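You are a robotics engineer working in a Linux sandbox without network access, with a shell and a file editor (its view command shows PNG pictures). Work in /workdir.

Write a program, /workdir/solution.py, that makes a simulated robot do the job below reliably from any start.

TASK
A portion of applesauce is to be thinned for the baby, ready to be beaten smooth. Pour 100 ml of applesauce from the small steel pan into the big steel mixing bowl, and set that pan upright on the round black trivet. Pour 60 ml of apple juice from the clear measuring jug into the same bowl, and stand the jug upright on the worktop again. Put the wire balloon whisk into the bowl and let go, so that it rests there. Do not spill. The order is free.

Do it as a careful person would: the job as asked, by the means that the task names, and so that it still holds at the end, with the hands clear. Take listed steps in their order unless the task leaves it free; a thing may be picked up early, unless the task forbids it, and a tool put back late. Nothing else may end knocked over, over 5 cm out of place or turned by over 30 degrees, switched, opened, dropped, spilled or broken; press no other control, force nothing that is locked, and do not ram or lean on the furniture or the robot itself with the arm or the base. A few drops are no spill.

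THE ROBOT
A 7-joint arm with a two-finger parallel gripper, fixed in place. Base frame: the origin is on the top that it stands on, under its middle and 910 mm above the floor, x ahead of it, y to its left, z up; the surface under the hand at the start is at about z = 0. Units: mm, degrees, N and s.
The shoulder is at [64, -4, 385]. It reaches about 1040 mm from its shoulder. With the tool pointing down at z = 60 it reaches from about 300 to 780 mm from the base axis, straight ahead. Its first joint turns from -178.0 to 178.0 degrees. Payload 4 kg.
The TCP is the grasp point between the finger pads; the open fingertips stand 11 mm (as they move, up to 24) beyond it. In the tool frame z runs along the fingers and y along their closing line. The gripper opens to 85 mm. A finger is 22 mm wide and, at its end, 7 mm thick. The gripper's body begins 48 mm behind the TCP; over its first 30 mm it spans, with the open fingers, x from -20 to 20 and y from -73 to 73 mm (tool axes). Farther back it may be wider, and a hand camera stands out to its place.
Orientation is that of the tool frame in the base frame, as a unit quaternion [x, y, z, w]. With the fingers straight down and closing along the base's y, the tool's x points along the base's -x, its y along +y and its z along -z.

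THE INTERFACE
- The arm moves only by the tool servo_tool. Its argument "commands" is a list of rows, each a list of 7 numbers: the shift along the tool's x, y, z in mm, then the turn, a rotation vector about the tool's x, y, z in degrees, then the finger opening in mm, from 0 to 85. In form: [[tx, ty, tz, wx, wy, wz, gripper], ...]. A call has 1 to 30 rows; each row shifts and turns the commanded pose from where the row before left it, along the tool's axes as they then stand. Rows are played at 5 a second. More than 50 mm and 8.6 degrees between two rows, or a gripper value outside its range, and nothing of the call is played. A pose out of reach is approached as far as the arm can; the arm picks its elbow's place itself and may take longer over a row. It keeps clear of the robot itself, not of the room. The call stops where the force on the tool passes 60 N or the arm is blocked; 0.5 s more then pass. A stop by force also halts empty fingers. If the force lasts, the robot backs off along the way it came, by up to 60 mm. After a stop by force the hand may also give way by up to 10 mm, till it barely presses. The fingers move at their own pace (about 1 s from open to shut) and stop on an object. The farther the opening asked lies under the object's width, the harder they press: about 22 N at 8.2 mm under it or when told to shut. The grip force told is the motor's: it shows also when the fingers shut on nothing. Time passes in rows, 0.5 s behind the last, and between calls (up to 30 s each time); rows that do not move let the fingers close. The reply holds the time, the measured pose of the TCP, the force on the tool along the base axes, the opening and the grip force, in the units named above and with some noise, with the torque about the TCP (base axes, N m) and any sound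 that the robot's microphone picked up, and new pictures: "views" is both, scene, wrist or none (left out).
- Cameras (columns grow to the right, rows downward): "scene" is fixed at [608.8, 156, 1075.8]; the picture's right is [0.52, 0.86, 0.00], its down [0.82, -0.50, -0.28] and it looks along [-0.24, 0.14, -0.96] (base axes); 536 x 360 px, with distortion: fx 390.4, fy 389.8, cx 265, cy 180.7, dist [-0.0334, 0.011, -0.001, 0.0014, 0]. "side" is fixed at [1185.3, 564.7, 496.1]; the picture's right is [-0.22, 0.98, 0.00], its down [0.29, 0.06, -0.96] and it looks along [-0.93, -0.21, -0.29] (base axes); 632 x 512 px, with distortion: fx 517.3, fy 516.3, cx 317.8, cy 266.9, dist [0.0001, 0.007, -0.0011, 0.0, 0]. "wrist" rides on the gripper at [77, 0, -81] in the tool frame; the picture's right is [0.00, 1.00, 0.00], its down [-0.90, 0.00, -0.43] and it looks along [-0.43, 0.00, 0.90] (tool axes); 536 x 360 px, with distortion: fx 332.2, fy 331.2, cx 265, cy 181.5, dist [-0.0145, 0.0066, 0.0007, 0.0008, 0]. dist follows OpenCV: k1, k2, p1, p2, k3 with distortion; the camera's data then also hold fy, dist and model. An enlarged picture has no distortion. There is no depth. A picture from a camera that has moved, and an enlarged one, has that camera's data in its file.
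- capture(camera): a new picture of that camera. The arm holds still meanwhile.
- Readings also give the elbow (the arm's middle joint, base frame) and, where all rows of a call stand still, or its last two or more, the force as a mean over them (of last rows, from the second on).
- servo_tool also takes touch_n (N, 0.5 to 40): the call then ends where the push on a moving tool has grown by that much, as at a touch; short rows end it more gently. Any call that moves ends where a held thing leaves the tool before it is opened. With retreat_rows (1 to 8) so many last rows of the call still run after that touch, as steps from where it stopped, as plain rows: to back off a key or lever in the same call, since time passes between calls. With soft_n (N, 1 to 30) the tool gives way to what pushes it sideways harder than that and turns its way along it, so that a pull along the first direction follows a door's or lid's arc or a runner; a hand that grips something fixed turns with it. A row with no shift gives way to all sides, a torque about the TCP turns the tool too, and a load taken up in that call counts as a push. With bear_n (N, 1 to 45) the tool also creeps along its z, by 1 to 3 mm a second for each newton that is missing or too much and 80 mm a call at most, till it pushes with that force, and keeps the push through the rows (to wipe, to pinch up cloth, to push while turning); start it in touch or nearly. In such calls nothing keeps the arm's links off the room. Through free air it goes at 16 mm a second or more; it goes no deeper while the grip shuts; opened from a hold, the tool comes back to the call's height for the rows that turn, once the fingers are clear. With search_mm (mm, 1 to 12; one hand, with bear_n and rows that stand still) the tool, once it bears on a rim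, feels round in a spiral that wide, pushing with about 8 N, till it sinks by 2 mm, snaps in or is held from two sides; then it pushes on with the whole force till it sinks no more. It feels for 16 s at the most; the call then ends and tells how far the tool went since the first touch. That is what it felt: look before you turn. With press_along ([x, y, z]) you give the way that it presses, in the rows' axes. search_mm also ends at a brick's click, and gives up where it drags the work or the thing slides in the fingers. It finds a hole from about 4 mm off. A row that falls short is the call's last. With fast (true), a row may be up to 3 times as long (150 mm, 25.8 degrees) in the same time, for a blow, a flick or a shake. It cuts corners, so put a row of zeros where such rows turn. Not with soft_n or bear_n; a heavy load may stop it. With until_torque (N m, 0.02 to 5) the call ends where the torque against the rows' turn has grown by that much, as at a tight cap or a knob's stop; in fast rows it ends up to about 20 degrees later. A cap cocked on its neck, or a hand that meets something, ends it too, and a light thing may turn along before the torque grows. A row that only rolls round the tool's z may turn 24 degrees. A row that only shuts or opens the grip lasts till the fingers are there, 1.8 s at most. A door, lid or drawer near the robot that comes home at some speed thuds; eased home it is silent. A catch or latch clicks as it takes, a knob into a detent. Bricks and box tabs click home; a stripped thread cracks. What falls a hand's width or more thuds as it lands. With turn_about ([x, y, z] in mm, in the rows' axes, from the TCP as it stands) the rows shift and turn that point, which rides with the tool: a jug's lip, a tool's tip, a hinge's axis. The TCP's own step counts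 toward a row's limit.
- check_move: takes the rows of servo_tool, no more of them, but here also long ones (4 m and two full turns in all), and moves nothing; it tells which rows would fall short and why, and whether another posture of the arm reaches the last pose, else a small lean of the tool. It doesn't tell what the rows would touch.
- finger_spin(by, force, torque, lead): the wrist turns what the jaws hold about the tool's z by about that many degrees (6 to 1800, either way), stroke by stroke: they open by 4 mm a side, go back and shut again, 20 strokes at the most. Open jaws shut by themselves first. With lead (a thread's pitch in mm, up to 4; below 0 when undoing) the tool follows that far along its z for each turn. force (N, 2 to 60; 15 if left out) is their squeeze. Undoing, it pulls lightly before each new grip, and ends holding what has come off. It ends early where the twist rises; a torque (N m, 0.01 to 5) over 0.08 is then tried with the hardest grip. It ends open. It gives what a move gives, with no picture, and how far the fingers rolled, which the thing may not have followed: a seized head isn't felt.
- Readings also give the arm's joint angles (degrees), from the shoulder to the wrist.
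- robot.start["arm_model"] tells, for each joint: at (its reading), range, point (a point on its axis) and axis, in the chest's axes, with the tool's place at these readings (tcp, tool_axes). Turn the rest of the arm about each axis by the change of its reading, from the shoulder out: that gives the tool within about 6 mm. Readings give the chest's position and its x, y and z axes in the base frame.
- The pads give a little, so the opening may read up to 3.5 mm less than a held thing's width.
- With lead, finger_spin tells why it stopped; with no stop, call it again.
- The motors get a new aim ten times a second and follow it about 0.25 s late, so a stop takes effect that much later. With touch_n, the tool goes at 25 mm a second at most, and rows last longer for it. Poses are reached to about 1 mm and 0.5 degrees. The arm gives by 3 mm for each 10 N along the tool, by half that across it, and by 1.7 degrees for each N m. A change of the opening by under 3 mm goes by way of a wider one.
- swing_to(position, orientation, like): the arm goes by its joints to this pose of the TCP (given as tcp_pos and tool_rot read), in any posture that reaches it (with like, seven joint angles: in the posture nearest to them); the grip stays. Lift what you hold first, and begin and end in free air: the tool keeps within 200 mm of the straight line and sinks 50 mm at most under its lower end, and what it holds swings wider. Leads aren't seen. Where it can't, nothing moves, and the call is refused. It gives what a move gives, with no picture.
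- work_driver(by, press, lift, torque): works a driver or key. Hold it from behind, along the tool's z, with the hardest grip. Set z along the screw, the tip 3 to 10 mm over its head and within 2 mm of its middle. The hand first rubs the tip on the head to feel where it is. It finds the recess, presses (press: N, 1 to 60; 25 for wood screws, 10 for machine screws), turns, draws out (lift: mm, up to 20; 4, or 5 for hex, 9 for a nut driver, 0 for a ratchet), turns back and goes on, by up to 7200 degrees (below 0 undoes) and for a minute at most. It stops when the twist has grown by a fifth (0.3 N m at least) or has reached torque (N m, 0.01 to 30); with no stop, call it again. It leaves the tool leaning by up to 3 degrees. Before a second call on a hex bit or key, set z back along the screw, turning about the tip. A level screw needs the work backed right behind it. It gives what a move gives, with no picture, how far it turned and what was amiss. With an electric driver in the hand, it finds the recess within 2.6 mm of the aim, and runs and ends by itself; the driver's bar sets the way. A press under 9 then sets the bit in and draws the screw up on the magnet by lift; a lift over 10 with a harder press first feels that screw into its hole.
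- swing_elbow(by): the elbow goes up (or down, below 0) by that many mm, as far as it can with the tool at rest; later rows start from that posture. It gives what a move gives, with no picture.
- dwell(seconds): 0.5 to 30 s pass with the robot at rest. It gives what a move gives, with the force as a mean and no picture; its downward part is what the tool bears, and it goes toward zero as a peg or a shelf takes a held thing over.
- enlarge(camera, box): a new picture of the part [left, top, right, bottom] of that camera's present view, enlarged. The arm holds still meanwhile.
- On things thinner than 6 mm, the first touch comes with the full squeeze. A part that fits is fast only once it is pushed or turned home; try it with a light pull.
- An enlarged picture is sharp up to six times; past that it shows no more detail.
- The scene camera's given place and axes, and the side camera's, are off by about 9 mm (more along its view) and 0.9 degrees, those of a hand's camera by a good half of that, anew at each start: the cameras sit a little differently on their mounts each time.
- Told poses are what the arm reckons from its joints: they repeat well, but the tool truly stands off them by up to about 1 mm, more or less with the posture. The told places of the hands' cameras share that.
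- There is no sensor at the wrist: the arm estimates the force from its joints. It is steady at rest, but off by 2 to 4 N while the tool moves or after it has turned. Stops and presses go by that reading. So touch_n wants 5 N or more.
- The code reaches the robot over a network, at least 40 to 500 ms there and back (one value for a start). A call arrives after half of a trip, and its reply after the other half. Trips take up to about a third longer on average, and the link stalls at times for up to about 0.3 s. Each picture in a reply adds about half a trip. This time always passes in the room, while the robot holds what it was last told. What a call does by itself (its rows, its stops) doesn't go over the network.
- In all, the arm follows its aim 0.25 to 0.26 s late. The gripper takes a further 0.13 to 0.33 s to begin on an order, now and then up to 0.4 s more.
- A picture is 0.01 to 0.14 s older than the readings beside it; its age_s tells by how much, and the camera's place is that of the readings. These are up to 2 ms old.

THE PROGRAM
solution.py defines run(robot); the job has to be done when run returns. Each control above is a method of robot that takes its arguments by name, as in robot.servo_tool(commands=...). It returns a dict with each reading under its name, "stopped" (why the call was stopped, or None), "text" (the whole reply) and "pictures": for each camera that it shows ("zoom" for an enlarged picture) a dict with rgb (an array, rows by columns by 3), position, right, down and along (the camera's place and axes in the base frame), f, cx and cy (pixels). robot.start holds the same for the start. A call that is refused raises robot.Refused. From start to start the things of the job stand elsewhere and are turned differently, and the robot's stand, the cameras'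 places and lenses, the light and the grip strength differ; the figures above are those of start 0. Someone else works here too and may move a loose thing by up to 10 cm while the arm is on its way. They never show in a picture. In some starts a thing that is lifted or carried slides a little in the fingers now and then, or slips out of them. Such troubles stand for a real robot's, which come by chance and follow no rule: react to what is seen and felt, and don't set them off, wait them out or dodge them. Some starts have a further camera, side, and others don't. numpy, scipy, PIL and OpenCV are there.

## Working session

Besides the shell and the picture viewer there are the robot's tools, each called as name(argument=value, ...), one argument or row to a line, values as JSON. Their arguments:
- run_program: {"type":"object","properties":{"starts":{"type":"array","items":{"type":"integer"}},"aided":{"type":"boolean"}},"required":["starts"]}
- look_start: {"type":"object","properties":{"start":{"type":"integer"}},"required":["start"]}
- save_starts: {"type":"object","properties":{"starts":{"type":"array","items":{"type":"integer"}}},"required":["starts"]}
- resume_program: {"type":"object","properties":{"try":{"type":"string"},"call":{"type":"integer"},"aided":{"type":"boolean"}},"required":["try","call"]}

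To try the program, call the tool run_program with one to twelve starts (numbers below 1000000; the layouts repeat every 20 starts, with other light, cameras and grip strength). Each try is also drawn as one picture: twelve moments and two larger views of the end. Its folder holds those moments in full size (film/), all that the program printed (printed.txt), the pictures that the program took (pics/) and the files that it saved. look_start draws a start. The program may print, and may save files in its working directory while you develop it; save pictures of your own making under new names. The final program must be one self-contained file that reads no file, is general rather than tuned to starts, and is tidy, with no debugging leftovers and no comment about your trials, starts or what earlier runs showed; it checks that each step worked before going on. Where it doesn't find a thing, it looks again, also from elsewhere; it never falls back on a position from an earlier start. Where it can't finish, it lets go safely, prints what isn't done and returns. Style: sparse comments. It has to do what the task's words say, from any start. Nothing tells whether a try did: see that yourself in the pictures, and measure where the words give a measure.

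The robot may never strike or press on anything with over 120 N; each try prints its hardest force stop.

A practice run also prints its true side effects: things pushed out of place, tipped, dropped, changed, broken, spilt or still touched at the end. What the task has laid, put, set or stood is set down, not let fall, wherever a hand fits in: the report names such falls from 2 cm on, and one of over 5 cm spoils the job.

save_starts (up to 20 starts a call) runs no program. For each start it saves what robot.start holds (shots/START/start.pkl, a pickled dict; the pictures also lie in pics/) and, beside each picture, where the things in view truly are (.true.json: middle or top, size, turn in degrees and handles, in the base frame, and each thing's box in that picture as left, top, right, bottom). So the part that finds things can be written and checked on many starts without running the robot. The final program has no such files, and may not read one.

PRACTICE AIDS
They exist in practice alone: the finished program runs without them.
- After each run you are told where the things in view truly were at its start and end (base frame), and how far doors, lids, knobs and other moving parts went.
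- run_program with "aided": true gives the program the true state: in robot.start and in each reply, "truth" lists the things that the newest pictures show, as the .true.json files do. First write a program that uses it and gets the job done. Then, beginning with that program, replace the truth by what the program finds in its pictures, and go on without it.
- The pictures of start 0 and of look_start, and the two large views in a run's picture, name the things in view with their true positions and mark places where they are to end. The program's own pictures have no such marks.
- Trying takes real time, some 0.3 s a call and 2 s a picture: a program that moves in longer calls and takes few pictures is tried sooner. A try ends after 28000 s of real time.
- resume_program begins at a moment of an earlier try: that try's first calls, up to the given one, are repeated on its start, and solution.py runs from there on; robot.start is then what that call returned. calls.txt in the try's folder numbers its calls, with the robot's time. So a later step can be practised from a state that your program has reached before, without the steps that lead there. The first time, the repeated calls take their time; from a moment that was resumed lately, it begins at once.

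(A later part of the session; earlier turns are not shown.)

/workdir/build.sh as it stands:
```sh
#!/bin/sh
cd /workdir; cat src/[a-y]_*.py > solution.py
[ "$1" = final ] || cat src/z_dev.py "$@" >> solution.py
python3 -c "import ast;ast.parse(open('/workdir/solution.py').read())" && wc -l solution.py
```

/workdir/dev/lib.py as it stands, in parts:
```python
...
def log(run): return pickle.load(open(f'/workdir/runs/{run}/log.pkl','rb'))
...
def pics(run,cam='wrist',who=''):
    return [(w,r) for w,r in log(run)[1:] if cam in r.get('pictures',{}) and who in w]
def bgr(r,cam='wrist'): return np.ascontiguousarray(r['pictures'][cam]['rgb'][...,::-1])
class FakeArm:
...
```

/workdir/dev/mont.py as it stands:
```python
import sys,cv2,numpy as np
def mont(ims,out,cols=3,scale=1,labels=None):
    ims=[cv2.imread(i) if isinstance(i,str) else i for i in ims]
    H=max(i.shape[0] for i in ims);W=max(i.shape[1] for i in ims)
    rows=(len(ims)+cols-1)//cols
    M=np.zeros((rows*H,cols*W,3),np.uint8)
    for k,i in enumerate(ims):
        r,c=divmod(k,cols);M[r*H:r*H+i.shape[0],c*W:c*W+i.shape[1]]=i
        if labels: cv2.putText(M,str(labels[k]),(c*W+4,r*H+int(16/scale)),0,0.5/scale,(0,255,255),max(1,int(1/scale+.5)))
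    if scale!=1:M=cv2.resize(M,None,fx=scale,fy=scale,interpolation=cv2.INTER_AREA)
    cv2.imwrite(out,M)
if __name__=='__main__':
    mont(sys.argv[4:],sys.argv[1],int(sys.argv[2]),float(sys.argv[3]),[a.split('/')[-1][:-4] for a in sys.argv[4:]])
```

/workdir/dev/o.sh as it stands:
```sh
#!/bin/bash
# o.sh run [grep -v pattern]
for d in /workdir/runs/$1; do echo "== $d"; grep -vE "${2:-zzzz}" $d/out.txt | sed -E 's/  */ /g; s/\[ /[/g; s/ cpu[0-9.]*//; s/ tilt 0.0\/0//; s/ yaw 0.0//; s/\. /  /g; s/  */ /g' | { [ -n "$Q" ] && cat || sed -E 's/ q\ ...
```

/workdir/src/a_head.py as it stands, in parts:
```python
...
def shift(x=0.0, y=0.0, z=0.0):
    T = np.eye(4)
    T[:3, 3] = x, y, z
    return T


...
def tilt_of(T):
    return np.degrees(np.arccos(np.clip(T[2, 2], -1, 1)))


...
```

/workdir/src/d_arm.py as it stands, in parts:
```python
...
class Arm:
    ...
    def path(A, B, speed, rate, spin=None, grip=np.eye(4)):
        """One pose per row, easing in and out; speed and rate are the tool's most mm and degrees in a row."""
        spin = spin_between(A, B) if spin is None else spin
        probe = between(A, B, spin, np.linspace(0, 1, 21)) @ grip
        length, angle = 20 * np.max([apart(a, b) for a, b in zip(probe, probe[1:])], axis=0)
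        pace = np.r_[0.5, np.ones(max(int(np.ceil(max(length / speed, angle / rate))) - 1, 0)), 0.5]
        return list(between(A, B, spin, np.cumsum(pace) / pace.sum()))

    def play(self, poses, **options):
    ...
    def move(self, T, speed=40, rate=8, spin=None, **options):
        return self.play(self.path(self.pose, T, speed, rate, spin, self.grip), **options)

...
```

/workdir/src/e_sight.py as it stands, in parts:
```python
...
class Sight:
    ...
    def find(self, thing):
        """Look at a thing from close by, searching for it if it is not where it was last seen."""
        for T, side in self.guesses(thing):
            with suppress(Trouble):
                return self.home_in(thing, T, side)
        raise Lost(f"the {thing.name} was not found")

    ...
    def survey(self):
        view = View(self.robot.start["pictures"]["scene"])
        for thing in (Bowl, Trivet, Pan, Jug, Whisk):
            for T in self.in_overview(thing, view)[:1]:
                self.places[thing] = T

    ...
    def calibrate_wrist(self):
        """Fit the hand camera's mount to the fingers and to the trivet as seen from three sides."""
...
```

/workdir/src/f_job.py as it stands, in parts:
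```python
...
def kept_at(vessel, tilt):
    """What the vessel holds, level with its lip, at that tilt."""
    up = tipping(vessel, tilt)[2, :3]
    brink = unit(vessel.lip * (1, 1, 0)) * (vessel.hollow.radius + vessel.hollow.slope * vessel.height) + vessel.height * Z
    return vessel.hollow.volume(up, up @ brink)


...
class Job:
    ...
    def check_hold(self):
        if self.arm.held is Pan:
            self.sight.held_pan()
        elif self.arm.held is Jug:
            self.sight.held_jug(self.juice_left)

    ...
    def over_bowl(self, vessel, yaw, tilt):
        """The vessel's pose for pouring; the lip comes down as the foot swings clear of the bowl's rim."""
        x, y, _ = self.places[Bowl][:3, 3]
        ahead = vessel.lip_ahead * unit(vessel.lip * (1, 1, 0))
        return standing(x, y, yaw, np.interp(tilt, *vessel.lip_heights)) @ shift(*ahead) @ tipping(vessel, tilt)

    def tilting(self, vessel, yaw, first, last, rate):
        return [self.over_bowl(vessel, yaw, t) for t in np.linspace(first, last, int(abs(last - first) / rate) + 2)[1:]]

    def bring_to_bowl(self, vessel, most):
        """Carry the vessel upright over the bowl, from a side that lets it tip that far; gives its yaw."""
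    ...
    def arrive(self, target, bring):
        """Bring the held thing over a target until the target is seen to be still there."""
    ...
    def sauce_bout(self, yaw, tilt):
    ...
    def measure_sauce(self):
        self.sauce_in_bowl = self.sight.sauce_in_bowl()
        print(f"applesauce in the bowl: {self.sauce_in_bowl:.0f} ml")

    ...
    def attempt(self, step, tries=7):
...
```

```bash
cd /workdir; sh dev/o.sh '017_start103' | cut -c1-190 | head -70; python3 dev/slides.py '017*' | head -60
```

```text
== /workdir/runs/017_start103
 #2 t20 find trivet err [-1.6 -0.5 0 ]
 #8 t36 find mixing bowl err [0.7 0.6 0 ]
 #10 t42 find pan err [0.7 -0.7 0 ] yaw -0.4
 #11 t42 calibrate_scene [-5.9 7.7 -4.6]
 #14 t54 recheck pan err [-0.7 0.6 0 ] yaw -0.2
 #16 t58 recheck pan err [-0.8 0.6 0 ] yaw -0.3
 !! #17 t62 milk pan moved [457 -24 49.] -49.0 -> [453 -20 49.] -49.0 tilt 2
 #18 t64 take pan pitch 48 err [3.2 -3.4 0 ] yaw -0.3 tilt 0.0/2 gap 24.8 F 32.6
 #20 t66 fit_held [] err [-0.2 0.9 -2.6] yaw 0.6 tilt 3.0/2 gap 24.8
 #22 t74 bring_to_bowl -20
 #23 t75 fit_held [] err [-0.7 0.8 -2.2] yaw 0.3 tilt 1.3/1 gap 24.8
 #25 t76 watch mixing bowl 0.0 err [0.7 0.6 0 ]
 #27 t80 fit_held [] err [0.1 0.3 -2.4] yaw -0.1 tilt 29.9/28 gap 24.8
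 #33 t95 sauce_in_bowl 88.10151337502461
applesauce in the bowl: 88 ml
 #34 t96 fit_held [] err [-2.3 -2.7 -2.5] yaw -1.2 tilt 2.0/3 gap 25.2
 #37 t104 fit_held [] err [2.7 1.6 -2.8] yaw 2.1 tilt 2.2/2 gap 25.2
 #39 t105 watch trivet 0.0 err [0.4 0.9 0 ]
 #41 t109 fit_held [] err [3.3 0.7 -2.6] yaw 2.1 tilt 0.8/1 gap 25.2
 #45 t120 let_go
 #48 t132 find pan err [-0.6 0.1 0 ] yaw -0.5
 #50 t137 watch trivet 0.0 err [0.4 0.9 0 ]
applesauce: the pan needs a fresh grip
 #52 t140 find mixing bowl err [0.7 0.6 0 ]
 #54 t144 find pan err [-0.6 -0.1 0 ] yaw -0.4
applesauce: the arm finds no clear way
 #56 t150 find mixing bowl err [0.8 0.4 0 ]
 #58 t153 find pan err [-0.5 0 0 ] yaw -0.5
applesauce: the arm finds no clear way
 #60 t159 find mixing bowl err [0.6 0.6 0 ]
 #62 t162 find pan err [-0.3 -0.2 0 ] yaw -0.4
applesauce: the arm finds no clear way
 #64 t168 find mixing bowl err [0.9 0.5 0 ]
 #66 t171 find pan err [-0.3 -0.1 0 ] yaw -0.4
applesauce: the arm finds no clear way
 #68 t178 find mixing bowl err [0.6 0.7 0 ]
 #70 t181 find pan err [-0.5 -0.1 0 ] yaw -0.4
applesauce: the arm finds no clear way
 #72 t187 find mixing bowl err [0.8 0.6 0 ]
 #74 t190 find pan err [-0.8 -0.1 0 ] yaw -0.4
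applesauce: the arm finds no clear way
Not done: applesauce
 #76 t197 find mixing bowl err [0.5 0.5 0 ]
 #80 t209 find jug err [0.4 0.6 0 ] yaw 1.1
 #83 t217 recheck jug err [0.6 0.4 0 ] yaw 1.5
 #85 t220 recheck jug err [0.4 0.3 0 ] yaw 1.4
 #87 t226 take jug pitch 70 err [0.4 0.3 -0 ] yaw 1.4 gap 5.5 F 31.2
 #93 t239 let_go
 #98 t256 find jug err [-0.1 -0.3 0 ] yaw -0.8
 #101 t266 recheck jug err [-0.7 0.7 0 ] yaw -1.0
 #103 t269 recheck jug err [-1.4 2.9 0 ] yaw -1.6
 #105 t275 take jug pitch 72 err [-0.4 2.9 0 ] yaw 0.4 gap 21.2 F 32.0
 #107 t277 fit_held [-8.4] err [-1.7 1.3 -1.5] yaw 0.7 tilt 2.2/0 gap 21.2
 #109 t284 bring_to_bowl -40
 #110 t285 fit_held [-1.3] err [-1.1 1.7 1 ] yaw -0.1 tilt 1.9/2 gap 21.2
 #112 t286 watch mixing bowl 0.0 err [0.5 0.5 0 ]
 #114 t292 fit_held [-0.4] err [0.3 0.2 -0 ] yaw 0.1 tilt 40.0/39 gap 21.2
 #117 t298 fit_held [-3.2] err [-0.5 -0.6 -0.5] yaw 1.3 tilt 54.7/55 gap 21.2
 #122 t312 fit_held [-1.5] err [-0.1 -0.6 -0.9] yaw 1.3 tilt 56.5/57 gap 21.2
apple juice in the bowl: 53 ml
 #127 t326 fit_held [-0.7] err [-0.2 0.2 -0.6] yaw 0.7 tilt 56.2/56 gap 21.2
apple juice in the bowl: 64 ml
 #129 t331 fit_held [-0.] err [-1.1 -0.1 -2.8] yaw 0.1 tilt 1.2/0 gap 21.2
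 #131 t338 fit_held [-5.6] err [-0.7 1.2 0.2] yaw 0.3 tilt 4.5/3 gap 21.2
 !! #133 t344 measuring jug moved [342 602 74.] -49.0 -> [339 602 73.] -48.0 tilt 0
 #135 t348 let_go
 #140 t360 find jug err [0.7 1.3 0 ] yaw 0.8
 #142 t366 find mixing bowl err [0.6 0.5 0 ]
 #144 t371 find whisk err [-0.9 -4.1 -0 ] yaw -2.0
017_start102 {'milk pan': 93, 'measuring jug': 70, 'whisk': 14}
017_start103 {'milk pan': 48, 'measuring jug': 74, 'whisk': 14}
   milk pan #31 t92.1-94.1 pplesauce>pour_sauce>move d(base) [ 0.94  0.04 -5.26] tilt 2->3 gap 24.8->25.2 F33.3
   measuring jug #88 t225.7-227.3 g><genexpr>>turn_jug>move d(base) [-0.59 -1.68 -2.72] tilt 0->3 gap 5.5->4.8 F30.7
   measuring jug #130 t331.3-336.7 _juice>carry>carry>travel d(base) [ 1.69 -1.59 -5.13] tilt 0->3 gap 21.2->21.2 F32.9
   whisk #154 t399.9-402.3 _whisk>carry>carry>travel d(base) [-1.1   0.91 -5.38] tilt 0->41 gap 20.0->19.5 F32.5
017_start105 {'milk pan': 45, 'measuring jug': 73, 'whisk': 13}
017_start108 {'milk pan': 85, 'measuring jug': 72, 'whisk': 14}
   measuring jug #95 t240.1-242.2 g><genexpr>>turn_jug>move d(base) [ 2.78 -0.79 -3.09] tilt 0->4 gap 7.3->6.7 F21.0
017_start109 {'milk pan': 123, 'measuring jug': 65, 'whisk': 16}
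017_start110 {'milk pan': 92, 'measuring jug': 86, 'whisk': 13}
017_start112 {'milk pan': 69, 'measuring jug': 72, 'whisk': 13}
   measuring jug #78 t188.7-193.9 g><genexpr>>turn_jug>move d(base) [ 5.08 -2.28 -6.66] tilt 4->4 gap 5.6->5.2 F27.0
   measuring jug #121 t285.8-290.7 _juice>carry>carry>travel d(base) [ 2.64 -2.36 -4.03] tilt 1->4 gap 21.2->21.2 F28.8
017_start114 {'milk pan': 118, 'measuring jug': 87, 'whisk': 13}
   measuring jug #103 t231.6-233.0 g><genexpr>>turn_jug>move d(base) [-3.12 -0.3  -1.73] tilt 0->3 gap 5.9->5.3 F29.2
017_start115 {'milk pan': 58, 'measuring jug': 86}
   milk pan #34 t125.5-130.6 o_bowl>carry>carry>travel d(base) [ 2.39 -1.25 -9.14] tilt 2->5 gap 24.8->24.8 F38.7
   milk pan #43 t152.2-154.5 pplesauce>pour_sauce>move d(base) [ 0.12 -0.   -4.27] tilt 1->2 gap 24.8->24.5 F39.2
   milk pan #48 t159.6-163.8 trivet>carry>carry>travel d(base) [-1.37 -0.23 -4.25] tilt 2->4 gap 24.5->23.9 F39.0
   measuring jug #140 t422.5-428.1 apple_juice>pour_juice d(base) [-1.57  0.39 -4.11] tilt 56->1 gap 21.2->21.2 F38.7
   measuring jug #142 t429.4-435.5 _juice>carry>carry>travel d(base) [ 1.47 -4.43 -5.45] tilt 1->5 gap 21.2->21.6 F38.5
017_start117 {'milk pan': 70, 'measuring jug': 90, 'whisk': 13}
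017_start118 {'milk pan': 121, 'measuring jug': 87, 'whisk': 15}
   measuring jug #103 t237.6-239.2 g><genexpr>>turn_jug>move d(base) [-2.59 -1.15 -3.16] tilt 0->3 gap 5.3->4.8 F21.0
017_start119 {'milk pan': 74, 'measuring jug': 75, 'whisk': 16}
   milk pan #41 t100.0-104.1 uce>pour_sauce>sauce_bout d(base) [ 2.95  0.85 -2.49] tilt 30->52 gap 24.8->24.8 F39.4
   LOST whisk #142 t363.5
```

```bash
cd /workdir/dev; cat > t15.py <<'E'
from lib import *
for s in (102,103,105,108,109,110,112,114,115,117,118,119):
    L=log(f'017_start{s}')
    print(s, round(float(L[0][1]['pictures']['scene']['position'][0]),1), [l.split()[4] for l in open(f'/workdir/runs/017_start{s}/out.txt') if l.startswith('applesauce in')],
      [t.get('tilt') for w,r in L[1:] if 'sauce_bout' in w for t in r.get('truth',[]) if 'pan' in t['name'] and t.get('tilt',0)>40])
print([ (t,round(kept_at(Pan,t))) for t in range(30,70,2)])
E
python3 t15.py
```

```text
102 526.3 ['83', '72', '123'] [48, 51, 55]
103 59.3 ['88'] [49]
105 709.3 ['96'] [50]
108 530.0 ['94', '98'] [49, 50]
109 205.3 ['85', '73', '122'] [48, 50, 55]
110 409.9 ['85', '74', '66'] [48, 51, 55]
112 503.3 ['94', '104'] [49, 50]
114 662.7 ['84', '74', '61', '151'] [48, 51, 55, 61]
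115 90.8 ['93'] [49]
117 673.6 ['95', '100'] [49, 50]
118 523.4 ['92', '82', '50', '142'] [49, 50, 53, 59]
119 373.2 ['83', '112'] [48, 52]
[(30, 408), (32, 373), (34, 341), (36, 312), (38, 285), (40, 260), (42, 237), (44, 216), (46, 197), (48, 179), (50, 163), (52, 147), (54, 133), (56, 120), (58, 108), (60, 96), (62, 86), (64, 76), (66, 66), (68, 58)]
```

```bash
cd /workdir; cat > dev/x_cal2.py <<'E'


PLAN = {526.3: ([], [50]), 709.3: ([], [50]), 530.0: ([], [50]), 205.3: ([], [53]), 503.3: ([], [52]), 662.7: ([], [57]),
        673.6: ([50], [51]), 523.4: ([50], [50]), 409.9: ([50], [52.5]), 59.3: ([], [46])}
def make_job(spy):
    inside, outside = PLAN[round(float(spy.start['pictures']['scene']['position'][0]), 1)]
    class Cal(Job):
        def run(self):
            S, arm = self.sight, self.arm
            S.survey()
            S.calibrate_wrist()
            S.find(Bowl)
            self.attempt(self.take_pan)
            yaw = self.arrive(Bowl, lambda: self.bring_to_bowl(Pan, 68))
            for tilt in inside:
                self.sauce_bout(yaw, tilt)
                self.arm.move(self.over_bowl(Pan, yaw, 0) @ shift(-45, 80, 10), speed=20, rate=3)
                self.measure_sauce()
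            self.places[Bowl] = shift(160, -230) @ self.places[Bowl]
            for tilt in outside:
                yaw = self.bring_to_bowl(Pan, 68)
                self.check_hold()
                arm.play(arm.path(arm.pose, self.over_bowl(Pan, yaw, 0), 20, 3, grip=arm.grip) + self.tilting(Pan, yaw, 0, 30, 5))
                self.check_hold()
                arm.play(arm.path(arm.pose, self.over_bowl(Pan, yaw, 30), 20, 3, grip=arm.grip) + self.tilting(Pan, yaw, 30, tilt, 2), views="wrist")
                arm.play([arm.pose] * 20 + self.tilting(Pan, yaw, tilt, 30, 5), views="wrist")
                arm.play(self.tilting(Pan, yaw, 30, 0, 5), views="both")
    return Cal(spy)
E
./build.sh dev/x_cal2.py
```

```text
1576 solution.py
```

run_program(
  starts=[102,103,105,108,109,110,112,114,117,118],
  aided=true,
)

```text
start 102: the program ran to its end; ended at 90 s after 32 calls; force stops 0; side effects: spilled 20 ml or g; small pan is still touched; something was spilt; picture: runs/018_start102/film.png
truly, at the start (base frame, mm): milk pan middle [406.0, -24.0, 49.0], turned -103.0 degrees; steel mixing bowl middle [310.0, 390.0, 63.0], turned -90.0 degrees; trivet top [130.0, 610.0, 18.0], turned -90.0 degrees; measuring jug middle [407.0, 702.0, 73.0], turned -22.0 degrees; main worktop top [110.0, 114.0, 0.0], turned -90.0 degrees; whisk middle [510.0, 420.0, 27.0], turned -90.0 degrees; potato masher middle [-76.0, 500.0, 29.0], turned -90.0 degrees; hand blender middle [-9.0, 279.0, 30.0], turned 112.0 degrees; blender button middle [-130.0, 231.0, 58.0], slid to -0.0 (shut 0.0, open 3.0); blender rotor middle [157.0, 346.0, 32.0], turned to 0.0 degrees (shut 0.0, open 360.0); trivet middle [130.0, 610.0, 9.0], turned -90.0 degrees
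truly, at the end (base frame, mm): milk pan middle [566.0, 127.0, 203.0], turned -60.0 degrees; steel mixing bowl middle [310.0, 390.0, 63.0], turned -90.0 degrees; trivet top [130.0, 610.0, 18.0], turned -90.0 degrees; measuring jug middle [407.0, 702.0, 73.0], turned -22.0 degrees; main worktop top [110.0, 114.0, 0.0], turned -90.0 degrees; whisk middle [510.0, 420.0, 27.0], turned -90.0 degrees; blender plug middle [220.0, 53.0, 69.0], turned 180.0 degrees
truly, parts that move: blender button slides from 0 (shut) to 3 (open) mm: -0 at the start, -0 to -0 on the way, -0 at the end; blender rotor turns from 0 (shut) to 360 (open) degrees: 0 at the start, 0 to 0 on the way, 0 at the end; front right burner knob turns from 0 (shut) to 245 (open) degrees: 230 at the start, 230 to 230 on the way, 230 at the end; back right burner knob turns from 0 (shut) to 245 (open) degrees: 0 at the start, 0 to 0 on the way, 0 at the end; dial turns from 0 (shut) to 355 (open) degrees: 0 at the start, 0 to 0 on the way, 0 at the end
end 32 89.6

start 103: the program ran to its end; ended at 96 s after 32 calls; force stops 0; side effects: spilled 15 ml or g; small pan is still touched; something was spilt; picture: runs/018_start103/film.png
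truly, at the start (base frame, mm): milk pan middle [457.0, -24.0, 49.0], turned -49.0 degrees; steel mixing bowl middle [310.0, 390.0, 63.0], turned -90.0 degrees; trivet top [130.0, 610.0, 18.0], turned -90.0 degrees; measuring jug middle [377.0, 716.0, 73.0], turned 4.0 degrees; main worktop top [110.0, 114.0, 0.0], turned -90.0 degrees; whisk middle [510.0, 420.0, 27.0], turned -90.0 degrees; blender plug middle [220.0, 53.0, 69.0], turned 180.0 degrees
truly, at the end (base frame, mm): milk pan middle [566.0, 125.0, 199.0], turned -60.0 degrees; steel mixing bowl middle [310.0, 390.0, 63.0], turned -90.0 degrees; trivet top [130.0, 610.0, 18.0], turned -90.0 degrees; measuring jug middle [377.0, 716.0, 73.0], turned 4.0 degrees; main worktop top [110.0, 114.0, 0.0], turned -90.0 degrees; whisk middle [510.0, 420.0, 27.0], turned -90.0 degrees; blender plug middle [220.0, 53.0, 69.0], turned 180.0 degrees
truly, parts that move: front right burner knob turns from 0 (shut) to 245 (open) degrees: 230 at the start, 230 to 230 on the way, 230 at the end; blender button slides from 0 (shut) to 3 (open) mm: -0 at the start, -0 to -0 on the way, -0 at the end; dial turns from 0 (shut) to 355 (open) degrees: 0 at the start, 0 to 0 on the way, 0 at the end
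end 32 95.4

start 105: the program ran to its end; ended at 94 s after 32 calls; force stops 0; side effects: spilled 52 ml or g; small pan is still touched; something was spilt; picture: runs/018_start105/film.png
truly, at the start (base frame, mm): milk pan middle [457.0, 87.0, 49.0], turned -35.0 degrees; steel mixing bowl middle [310.0, 390.0, 63.0], turned -90.0 degrees; trivet top [130.0, 610.0, 18.0], turned -90.0 degrees; measuring jug middle [487.0, 684.0, 73.0], turned 61.0 degrees; main worktop top [110.0, 114.0, 0.0], turned -90.0 degrees; whisk middle [510.0, 420.0, 27.0], turned -90.0 degrees; blender plug middle [220.0, 53.0, 69.0], turned 180.0 degrees
truly, at the end (base frame, mm): milk pan middle [558.0, 109.0, 205.0], turned -70.0 degrees; steel mixing bowl middle [310.0, 390.0, 63.0], turned -90.0 degrees; trivet top [130.0, 610.0, 18.0], turned -90.0 degrees; measuring jug middle [487.0, 684.0, 73.0], turned 61.0 degrees; main worktop top [110.0, 114.0, 0.0], turned -90.0 degrees; whisk middle [510.0, 420.0, 27.0], turned -90.0 degrees; blender plug middle [220.0, 53.0, 69.0], turned 180.0 degrees; lid middle [250.0, -180.0, 93.0], turned -90.0 degrees
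truly, parts that move: front right burner knob turns from 0 (shut) to 245 (open) degrees: 230 at the start, 230 to 230 on the way, 230 at the end; blender rotor turns from 0 (shut) to 360 (open) degrees: 0 at the start, 0 to 0 on the way, 0 at the end; blender button slides from 0 (shut) to 3 (open) mm: -0 at the start, -0 to -0 on the way, -0 at the end
end 32 93.8

start 108: the program ran to its end; ended at 153 s after 50 calls; force stops 0; side effects: spilled 19 ml or g; small pan is still touched; something was spilt; picture: runs/018_start108/film.png
truly, at the start (base frame, mm): milk pan middle [433.0, 136.0, 49.0], turned 155.0 degrees; steel mixing bowl middle [310.0, 440.0, 63.0], turned -90.0 degrees; trivet top [130.0, 660.0, 18.0], turned -90.0 degrees; measuring jug middle [504.0, 772.0, 73.0], turned -2.0 degrees; main worktop top [110.0, 164.0, 0.0], turned -90.0 degrees; whisk middle [510.0, 470.0, 27.0], turned -90.0 degrees; blender plug middle [220.0, 103.0, 69.0], turned 180.0 degrees
truly, at the end (base frame, mm): milk pan middle [568.0, 194.0, 203.0], turned -50.0 degrees; steel mixing bowl middle [310.0, 440.0, 63.0], turned -90.0 degrees; trivet top [130.0, 660.0, 18.0], turned -90.0 degrees; measuring jug middle [504.0, 772.0, 73.0], turned -2.0 degrees; main worktop top [110.0, 164.0, 0.0], turned -90.0 degrees; whisk middle [510.0, 470.0, 27.0], turned -90.0 degrees; blender plug middle [220.0, 103.0, 69.0], turned 180.0 degrees
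truly, parts that move: front right burner knob turns from 0 (shut) to 245 (open) degrees: 230 at the start, 230 to 230 on the way, 230 at the end; back right burner knob turns from 0 (shut) to 245 (open) degrees: 0 at the start, 0 to 0 on the way, 0 at the end; blender button slides from 0 (shut) to 3 (open) mm: -0 at the start, -0 to -0 on the way, -0 at the end; dial turns from 0 (shut) to 355 (open) degrees: 0 at the start, 0 to 0 on the way, 0 at the end
end 50 152.6

start 109: the program ran to its end; ended at 171 s after 47 calls; force stops 0; side effects: spilled 54 ml or g; small pan is still touched; something was spilt; picture: runs/018_start109/film.png
truly, at the start (base frame, mm): milk pan middle [474.0, 58.0, 49.0], turned 79.0 degrees; steel mixing bowl middle [310.0, 390.0, 63.0], turned -90.0 degrees; trivet top [130.0, 610.0, 18.0], turned -90.0 degrees; measuring jug middle [472.0, 726.0, 73.0], turned -62.0 degrees; main worktop top [110.0, 114.0, 0.0], turned -90.0 degrees; whisk middle [510.0, 420.0, 27.0], turned -90.0 degrees; blender plug middle [220.0, 53.0, 69.0], turned 180.0 degrees
truly, at the end (base frame, mm): milk pan middle [565.0, 125.0, 204.0], turned -60.0 degrees; steel mixing bowl middle [310.0, 390.0, 63.0], turned -90.0 degrees; trivet top [130.0, 610.0, 18.0], turned -90.0 degrees; measuring jug middle [472.0, 726.0, 73.0], turned -62.0 degrees; main worktop top [110.0, 114.0, 0.0], turned -90.0 degrees; whisk middle [510.0, 420.0, 27.0], turned -90.0 degrees; blender plug middle [220.0, 53.0, 69.0], turned 180.0 degrees
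truly, parts that move: front right burner knob turns from 0 (shut) to 245 (open) degrees: 230 at the start, 230 to 230 on the way, 230 at the end; back right burner knob turns from 0 (shut) to 245 (open) degrees: 0 at the start, 0 to 0 on the way, 0 at the end; blender rotor turns from 0 (shut) to 360 (open) degrees: 0 at the start, 0 to 0 on the way, 0 at the end; blender button slides from 0 (shut) to 3 (open) mm: -0 at the start, -0 to -0 on the way, -0 at the end; dial turns from 0 (shut) to 355 (open) degrees: 0 at the start, 0 to 0 on the way, 0 at the end
end 47 170.6

start 110: the program ran to its end; ended at 115 s after 40 calls; force stops 0; side effects: small pan is still touched; picture: runs/018_start110/film.png
truly, at the start (base frame, mm): milk pan middle [430.0, 139.0, 49.0], turned -10.0 degrees; steel mixing bowl middle [310.0, 390.0, 63.0], turned -90.0 degrees; trivet top [130.0, 610.0, 18.0], turned -90.0 degrees; measuring jug middle [380.0, 715.0, 73.0], turned 46.0 degrees; main worktop top [110.0, 114.0, 0.0], turned -90.0 degrees; whisk middle [514.0, 436.0, 27.0], turned -78.0 degrees
truly, at the end (base frame, mm): milk pan middle [565.0, 126.0, 203.0], turned -60.0 degrees; steel mixing bowl middle [310.0, 390.0, 63.0], turned -90.0 degrees; trivet top [130.0, 610.0, 18.0], turned -90.0 degrees; measuring jug middle [380.0, 715.0, 73.0], turned 46.0 degrees; main worktop top [110.0, 114.0, 0.0], turned -90.0 degrees; whisk middle [514.0, 436.0, 27.0], turned -78.0 degrees; blender plug middle [220.0, 53.0, 69.0], turned 180.0 degrees
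truly, parts that move: front right burner knob turns from 0 (shut) to 245 (open) degrees: 230 at the start, 230 to 230 on the way, 230 at the end; back right burner knob turns from 0 (shut) to 245 (open) degrees: 0 at the start, 0 to 0 on the way, 0 at the end; blender button slides from 0 (shut) to 3 (open) mm: -0 at the start, -0 to -0 on the way, -0 at the end
applesauce in the bowl: 86 ml
end 40 114.7

start 112: the program ran to its end; ended at 94 s after 32 calls; force stops 0; side effects: spilled 40 ml or g; small pan is still touched; something was spilt; picture: runs/018_start112/film.png
truly, at the start (base frame, mm): milk pan middle [452.0, 88.0, 49.0], turned -39.0 degrees; steel mixing bowl middle [310.0, 440.0, 63.0], turned -90.0 degrees; trivet top [130.0, 660.0, 18.0], turned -90.0 degrees; measuring jug middle [395.0, 745.0, 73.0], turned 36.0 degrees; main worktop top [110.0, 164.0, 0.0], turned -90.0 degrees; whisk middle [510.0, 470.0, 27.0], turned -90.0 degrees; blender plug middle [220.0, 103.0, 69.0], turned 180.0 degrees
truly, at the end (base frame, mm): milk pan middle [564.0, 176.0, 204.0], turned -60.0 degrees; steel mixing bowl middle [310.0, 440.0, 63.0], turned -90.0 degrees; trivet top [130.0, 660.0, 18.0], turned -90.0 degrees; measuring jug middle [395.0, 745.0, 73.0], turned 36.0 degrees; main worktop top [110.0, 164.0, 0.0], turned -90.0 degrees; whisk middle [510.0, 470.0, 27.0], turned -90.0 degrees; blender plug middle [220.0, 103.0, 69.0], turned 180.0 degrees
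truly, parts that move: front right burner knob turns from 0 (shut) to 245 (open) degrees: 230 at the start, 230 to 230 on the way, 230 at the end; blender button slides from 0 (shut) to 3 (open) mm: -0 at the start, -0 to -0 on the way, -0 at the end; blender rotor turns from 0 (shut) to 360 (open) degrees: 0 at the start, 0 to 0 on the way, 0 at the end; dial turns from 0 (shut) to 355 (open) degrees: 0 at the start, 0 to 0 on the way, 0 at the end
end 32 94.3

start 114: the program ran to its end; ended at 93 s after 32 calls; force stops 0; side effects: spilled 67 ml or g; small pan is still touched; something was spilt; picture: runs/018_start114/film.png
truly, at the start (base frame, mm): milk pan middle [424.0, -30.0, 49.0], turned -67.0 degrees; steel mixing bowl middle [310.0, 390.0, 63.0], turned -90.0 degrees; trivet top [130.0, 610.0, 18.0], turned -90.0 degrees; measuring jug middle [441.0, 726.0, 73.0], turned 76.0 degrees; main worktop top [110.0, 114.0, 0.0], turned -90.0 degrees; whisk middle [510.0, 420.0, 27.0], turned -90.0 degrees
truly, at the end (base frame, mm): milk pan middle [559.0, 122.0, 203.0], turned -65.0 degrees; steel mixing bowl middle [310.0, 390.0, 63.0], turned -90.0 degrees; trivet top [130.0, 610.0, 18.0], turned -90.0 degrees; measuring jug middle [441.0, 726.0, 73.0], turned 76.0 degrees; main worktop top [110.0, 114.0, 0.0], turned -90.0 degrees; whisk middle [510.0, 420.0, 27.0], turned -90.0 degrees; blender plug middle [220.0, 53.0, 69.0], turned 180.0 degrees; lid middle [250.0, -180.0, 93.0], turned -90.0 degrees
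truly, parts that move: front right burner knob turns from 0 (shut) to 245 (open) degrees: 230 at the start, 230 to 230 on the way, 230 at the end; blender button slides from 0 (shut) to 3 (open) mm: -0 at the start, -0 to -0 on the way, -0 at the end; blender rotor turns from 0 (shut) to 360 (open) degrees: 0 at the start, 0 to 0 on the way, 0 at the end; dial turns from 0 (shut) to 355 (open) degrees: 0 at the start, 0 to 0 on the way, 0 at the end
end 32 92.7

start 117: the program ran to its end; ended at 114 s after 40 calls; force stops 0; side effects: small pan is still touched; picture: runs/018_start117/film.png
truly, at the start (base frame, mm): milk pan middle [424.0, 56.0, 49.0], turned -95.0 degrees; steel mixing bowl middle [310.0, 390.0, 63.0], turned -90.0 degrees; trivet top [130.0, 610.0, 18.0], turned -90.0 degrees; measuring jug middle [414.0, 692.0, 73.0], turned 56.0 degrees; main worktop top [110.0, 114.0, 0.0], turned -90.0 degrees; whisk middle [510.0, 420.0, 27.0], turned -90.0 degrees; blender rotor middle [157.0, 346.0, 32.0], turned to 0.0 degrees (shut 0.0, open 360.0); trivet middle [130.0, 610.0, 9.0], turned -90.0 degrees
truly, at the end (base frame, mm): milk pan middle [564.0, 126.0, 204.0], turned -59.0 degrees; steel mixing bowl middle [310.0, 390.0, 63.0], turned -90.0 degrees; trivet top [130.0, 610.0, 18.0], turned -90.0 degrees; measuring jug middle [414.0, 692.0, 73.0], turned 56.0 degrees; main worktop top [110.0, 114.0, 0.0], turned -90.0 degrees; whisk middle [510.0, 420.0, 27.0], turned -90.0 degrees; blender plug middle [220.0, 53.0, 69.0], turned 180.0 degrees
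truly, parts that move: blender rotor turns from 0 (shut) to 360 (open) degrees: 0 at the start, 0 to 0 on the way, 0 at the end; front right burner knob turns from 0 (shut) to 245 (open) degrees: 230 at the start, 230 to 230 on the way, 230 at the end; back right burner knob turns from 0 (shut) to 245 (open) degrees: 0 at the start, 0 to 0 on the way, 0 at the end; blender button slides from 0 (shut) to 3 (open) mm: -0 at the start, -0 to -0 on the way, -0 at the end; dial turns from 0 (shut) to 355 (open) degrees: 0 at the start, 0 to 0 on the way, 0 at the end
applesauce in the bowl: 88 ml
end 40 114.1

start 118: the program ran to its end; ended at 114 s after 40 calls; force stops 0; side effects: small pan is still touched; picture: runs/018_start118/film.png
truly, at the start (base frame, mm): milk pan middle [398.0, 28.0, 49.0], turned -70.0 degrees; steel mixing bowl middle [310.0, 390.0, 63.0], turned -90.0 degrees; trivet top [130.0, 610.0, 18.0], turned -90.0 degrees; measuring jug middle [422.0, 709.0, 73.0], turned -24.0 degrees; main worktop top [110.0, 114.0, 0.0], turned -90.0 degrees; whisk middle [510.0, 420.0, 27.0], turned -90.0 degrees
truly, at the end (base frame, mm): milk pan middle [565.0, 125.0, 203.0], turned -60.0 degrees; steel mixing bowl middle [310.0, 390.0, 63.0], turned -90.0 degrees; trivet top [130.0, 610.0, 18.0], turned -90.0 degrees; measuring jug middle [422.0, 709.0, 73.0], turned -24.0 degrees; main worktop top [110.0, 114.0, 0.0], turned -90.0 degrees; whisk middle [510.0, 420.0, 27.0], turned -90.0 degrees; blender plug middle [220.0, 53.0, 69.0], turned 180.0 degrees
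truly, parts that move: front right burner knob turns from 0 (shut) to 245 (open) degrees: 230 at the start, 230 to 230 on the way, 230 at the end; blender button slides from 0 (shut) to 3 (open) mm: -0 at the start, -0 to -0 on the way, -0 at the end; dial turns from 0 (shut) to 355 (open) degrees: 0 at the start, 0 to 0 on the way, 0 at the end
applesauce in the bowl: 91 ml
end 40 113.9
```

```bash
cd /workdir/dev; cat > t16.py <<'E'
from lib import *
ims=[]
for s,sp in ((102,20),(103,15),(105,52),(108,19),(109,54),(112,40),(114,67),(110,0),(117,0),(118,0)):
    L=log(f'018_start{s}')
    rs=[r for w,r in L[-3:]]
    print(s,sp,[(t.get('tilt'),t['centre']) for r in rs for t in r.get('truth',[]) if 'pan' in t['name']], [round(r['time'],1) for r in rs], round(tilt_of(FakeArm(rs[0]).pose),1))
    if s in (102,105,114,110): ims+=[bgr(r) for r in rs]
cv2.imwrite('/tmp/m.png',np.vstack([np.hstack(ims[k:k+3]) for k in range(0,12,3)]))
E
python3 t16.py
```

```text
102 20 [(48, [557.0, 123.0, 198.0]), (28, [567.0, 128.0, 191.0]), (3, [565.0, 127.0, 203.0])] [81.7, 87.5, 89.6] 49.9
103 15 [(46, [558.0, 122.0, 195.0]), (31, [567.0, 126.0, 188.0]), (3, [566.0, 125.0, 198.0])] [87.5, 93.3, 95.4] 46.0
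105 52 [(54, [547.0, 105.0, 202.0]), (34, [559.0, 109.0, 195.0]), (7, [558.0, 109.0, 204.0])] [85.8, 91.8, 93.8] 50.0
108 19 [(47, [561.0, 188.0, 198.0]), (27, [568.0, 194.0, 190.0]), (4, [568.0, 194.0, 203.0])] [144.7, 150.5, 152.6] 50.4
109 54 [(53, [555.0, 119.0, 202.0]), (30, [565.0, 126.0, 193.0]), (1, [565.0, 125.0, 203.0])] [161.7, 168.1, 170.6] 53.0
112 40 [(51, [553.0, 170.0, 200.0]), (30, [564.0, 176.0, 191.0]), (0, [564.0, 176.0, 204.0])] [85.6, 91.5, 94.3] 51.8
114 67 [(57, [547.0, 116.0, 202.0]), (30, [559.0, 123.0, 189.0]), (0, [559.0, 122.0, 204.0])] [84.4, 90.5, 92.7] 57.3
110 0 [(53, [555.0, 120.0, 202.0]), (30, [566.0, 127.0, 192.0]), (0, [565.0, 126.0, 203.0])] [106.8, 112.7, 114.7] 52.8
117 0 [(52, [556.0, 121.0, 202.0]), (31, [566.0, 126.0, 192.0]), (1, [564.0, 126.0, 203.0])] [106.2, 112.1, 114.1] 51.0
118 0 [(51, [557.0, 121.0, 199.0]), (31, [565.0, 127.0, 191.0]), (1, [565.0, 125.0, 203.0])] [105.9, 111.8, 113.9] 50.3
```

View /tmp/m.png

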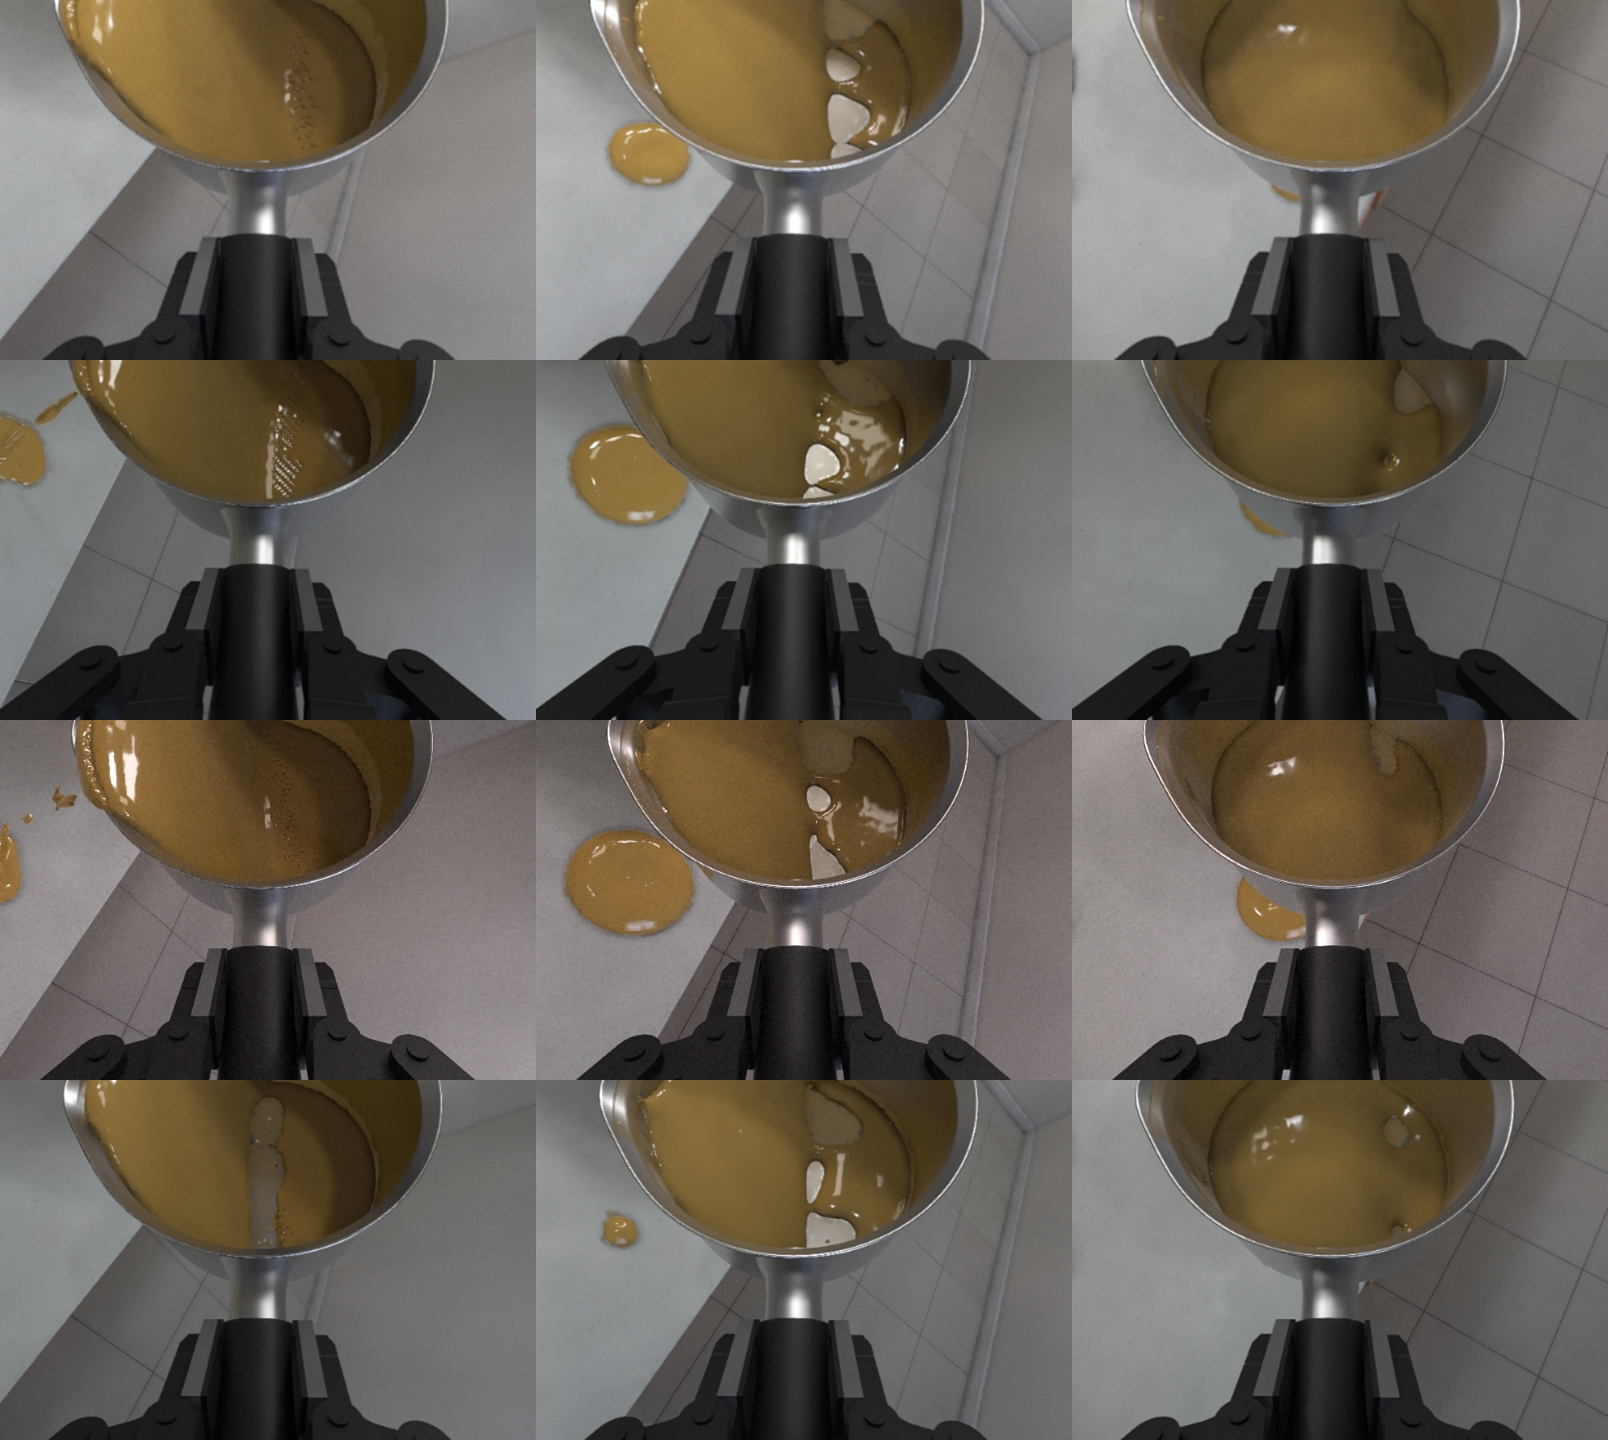

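View /workdir/runs/018_start114/film.png

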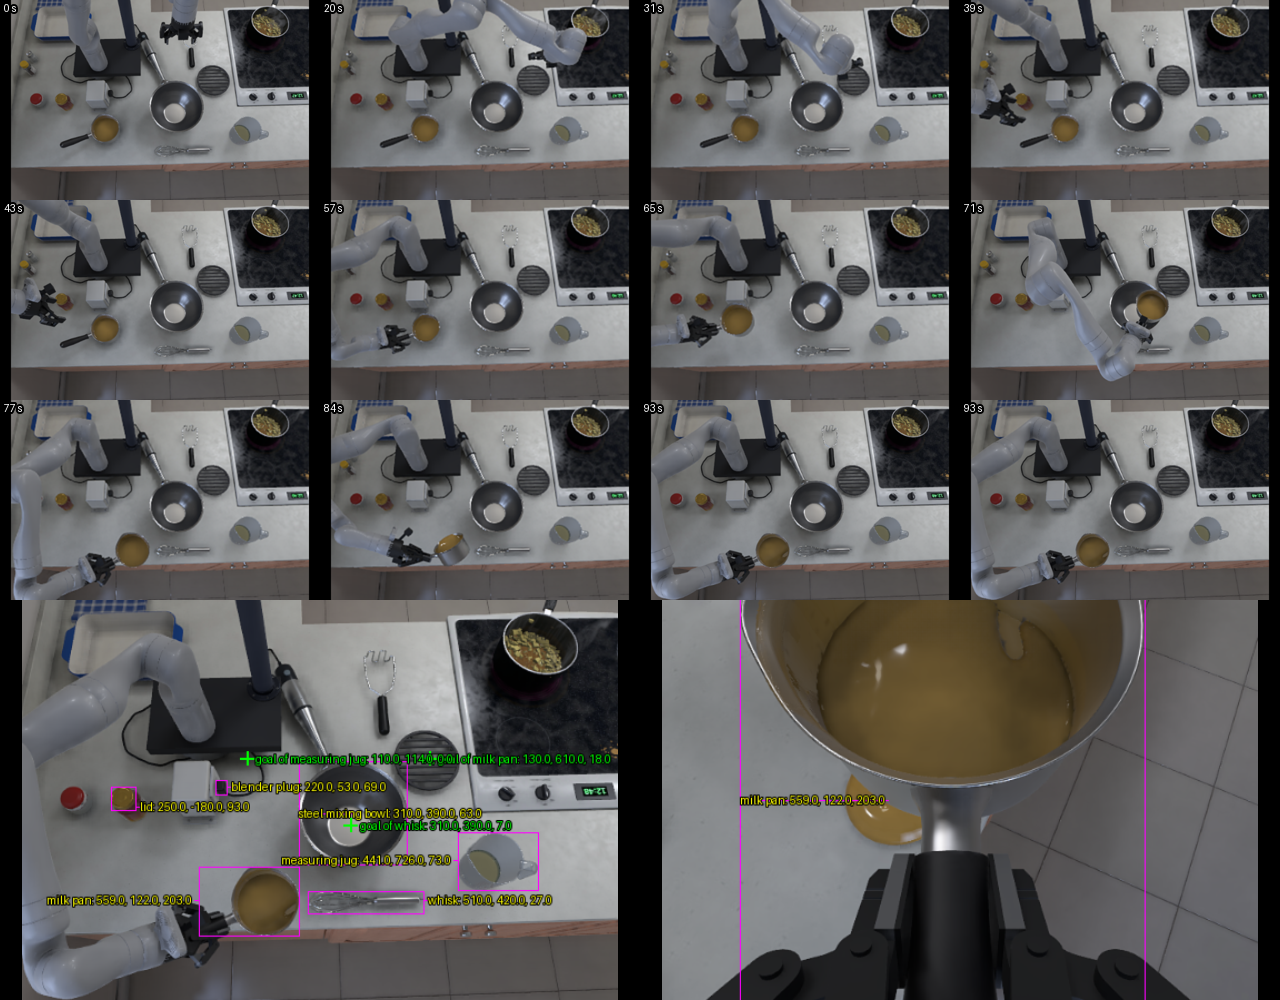

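```bash
cd /workdir/dev; cat > t17.py <<'E'
from lib import *
rows=[]
for s in (102,114,109):
    P=pics(f'017_start{s}',who='pour_sauce')
    print([(w.split('>')[2],r['n']) for w,r in P])
    before=[r for w,r in P if 'arrive>check_hold' in w][0]
    after=[r for w,r in P if 'measure_sauce' in w]
    L=log(f'018_start{s}')
    rows.append(np.hstack([bgr(before),bgr(after[0]),bgr(L[-1][1]),bgr(after[-1])])[:250])
cv2.imwrite('/tmp/m.png',np.vstack(rows))
E
python3 t17.py
```

```text
[('arrive', 23), ('arrive', 24), ('sauce_bout', 27), ('measure_sauce', 32), ('check_hold', 34), ('arrive', 36), ('arrive', 37), ('sauce_bout', 40), ('measure_sauce', 45), ('check_hold', 47), ('arrive', 49), ('arrive', 50), ('sauce_bout', 53), ('measure_sauce', 58), ('check_hold', 60)]
[('arrive', 23), ('arrive', 24), ('sauce_bout', 27), ('measure_sauce', 32), ('check_hold', 34), ('arrive', 36), ('arrive', 37), ('sauce_bout', 40), ('measure_sauce', 45), ('check_hold', 47), ('arrive', 49), ('arrive', 50), ('sauce_bout', 53), ('measure_sauce', 58), ('check_hold', 60), ('arrive', 62), ('arrive', 63), ('sauce_bout', 66), ('measure_sauce', 71), ('check_hold', 73)]
[('arrive', 38), ('arrive', 39), ('sauce_bout', 42), ('measure_sauce', 47), ('check_hold', 49), ('arrive', 51), ('arrive', 52), ('sauce_bout', 55), ('measure_sauce', 60), ('check_hold', 62), ('arrive', 64), ('arrive', 65), ('sauce_bout', 68), ('measure_sauce', 73), ('check_hold', 75)]
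```

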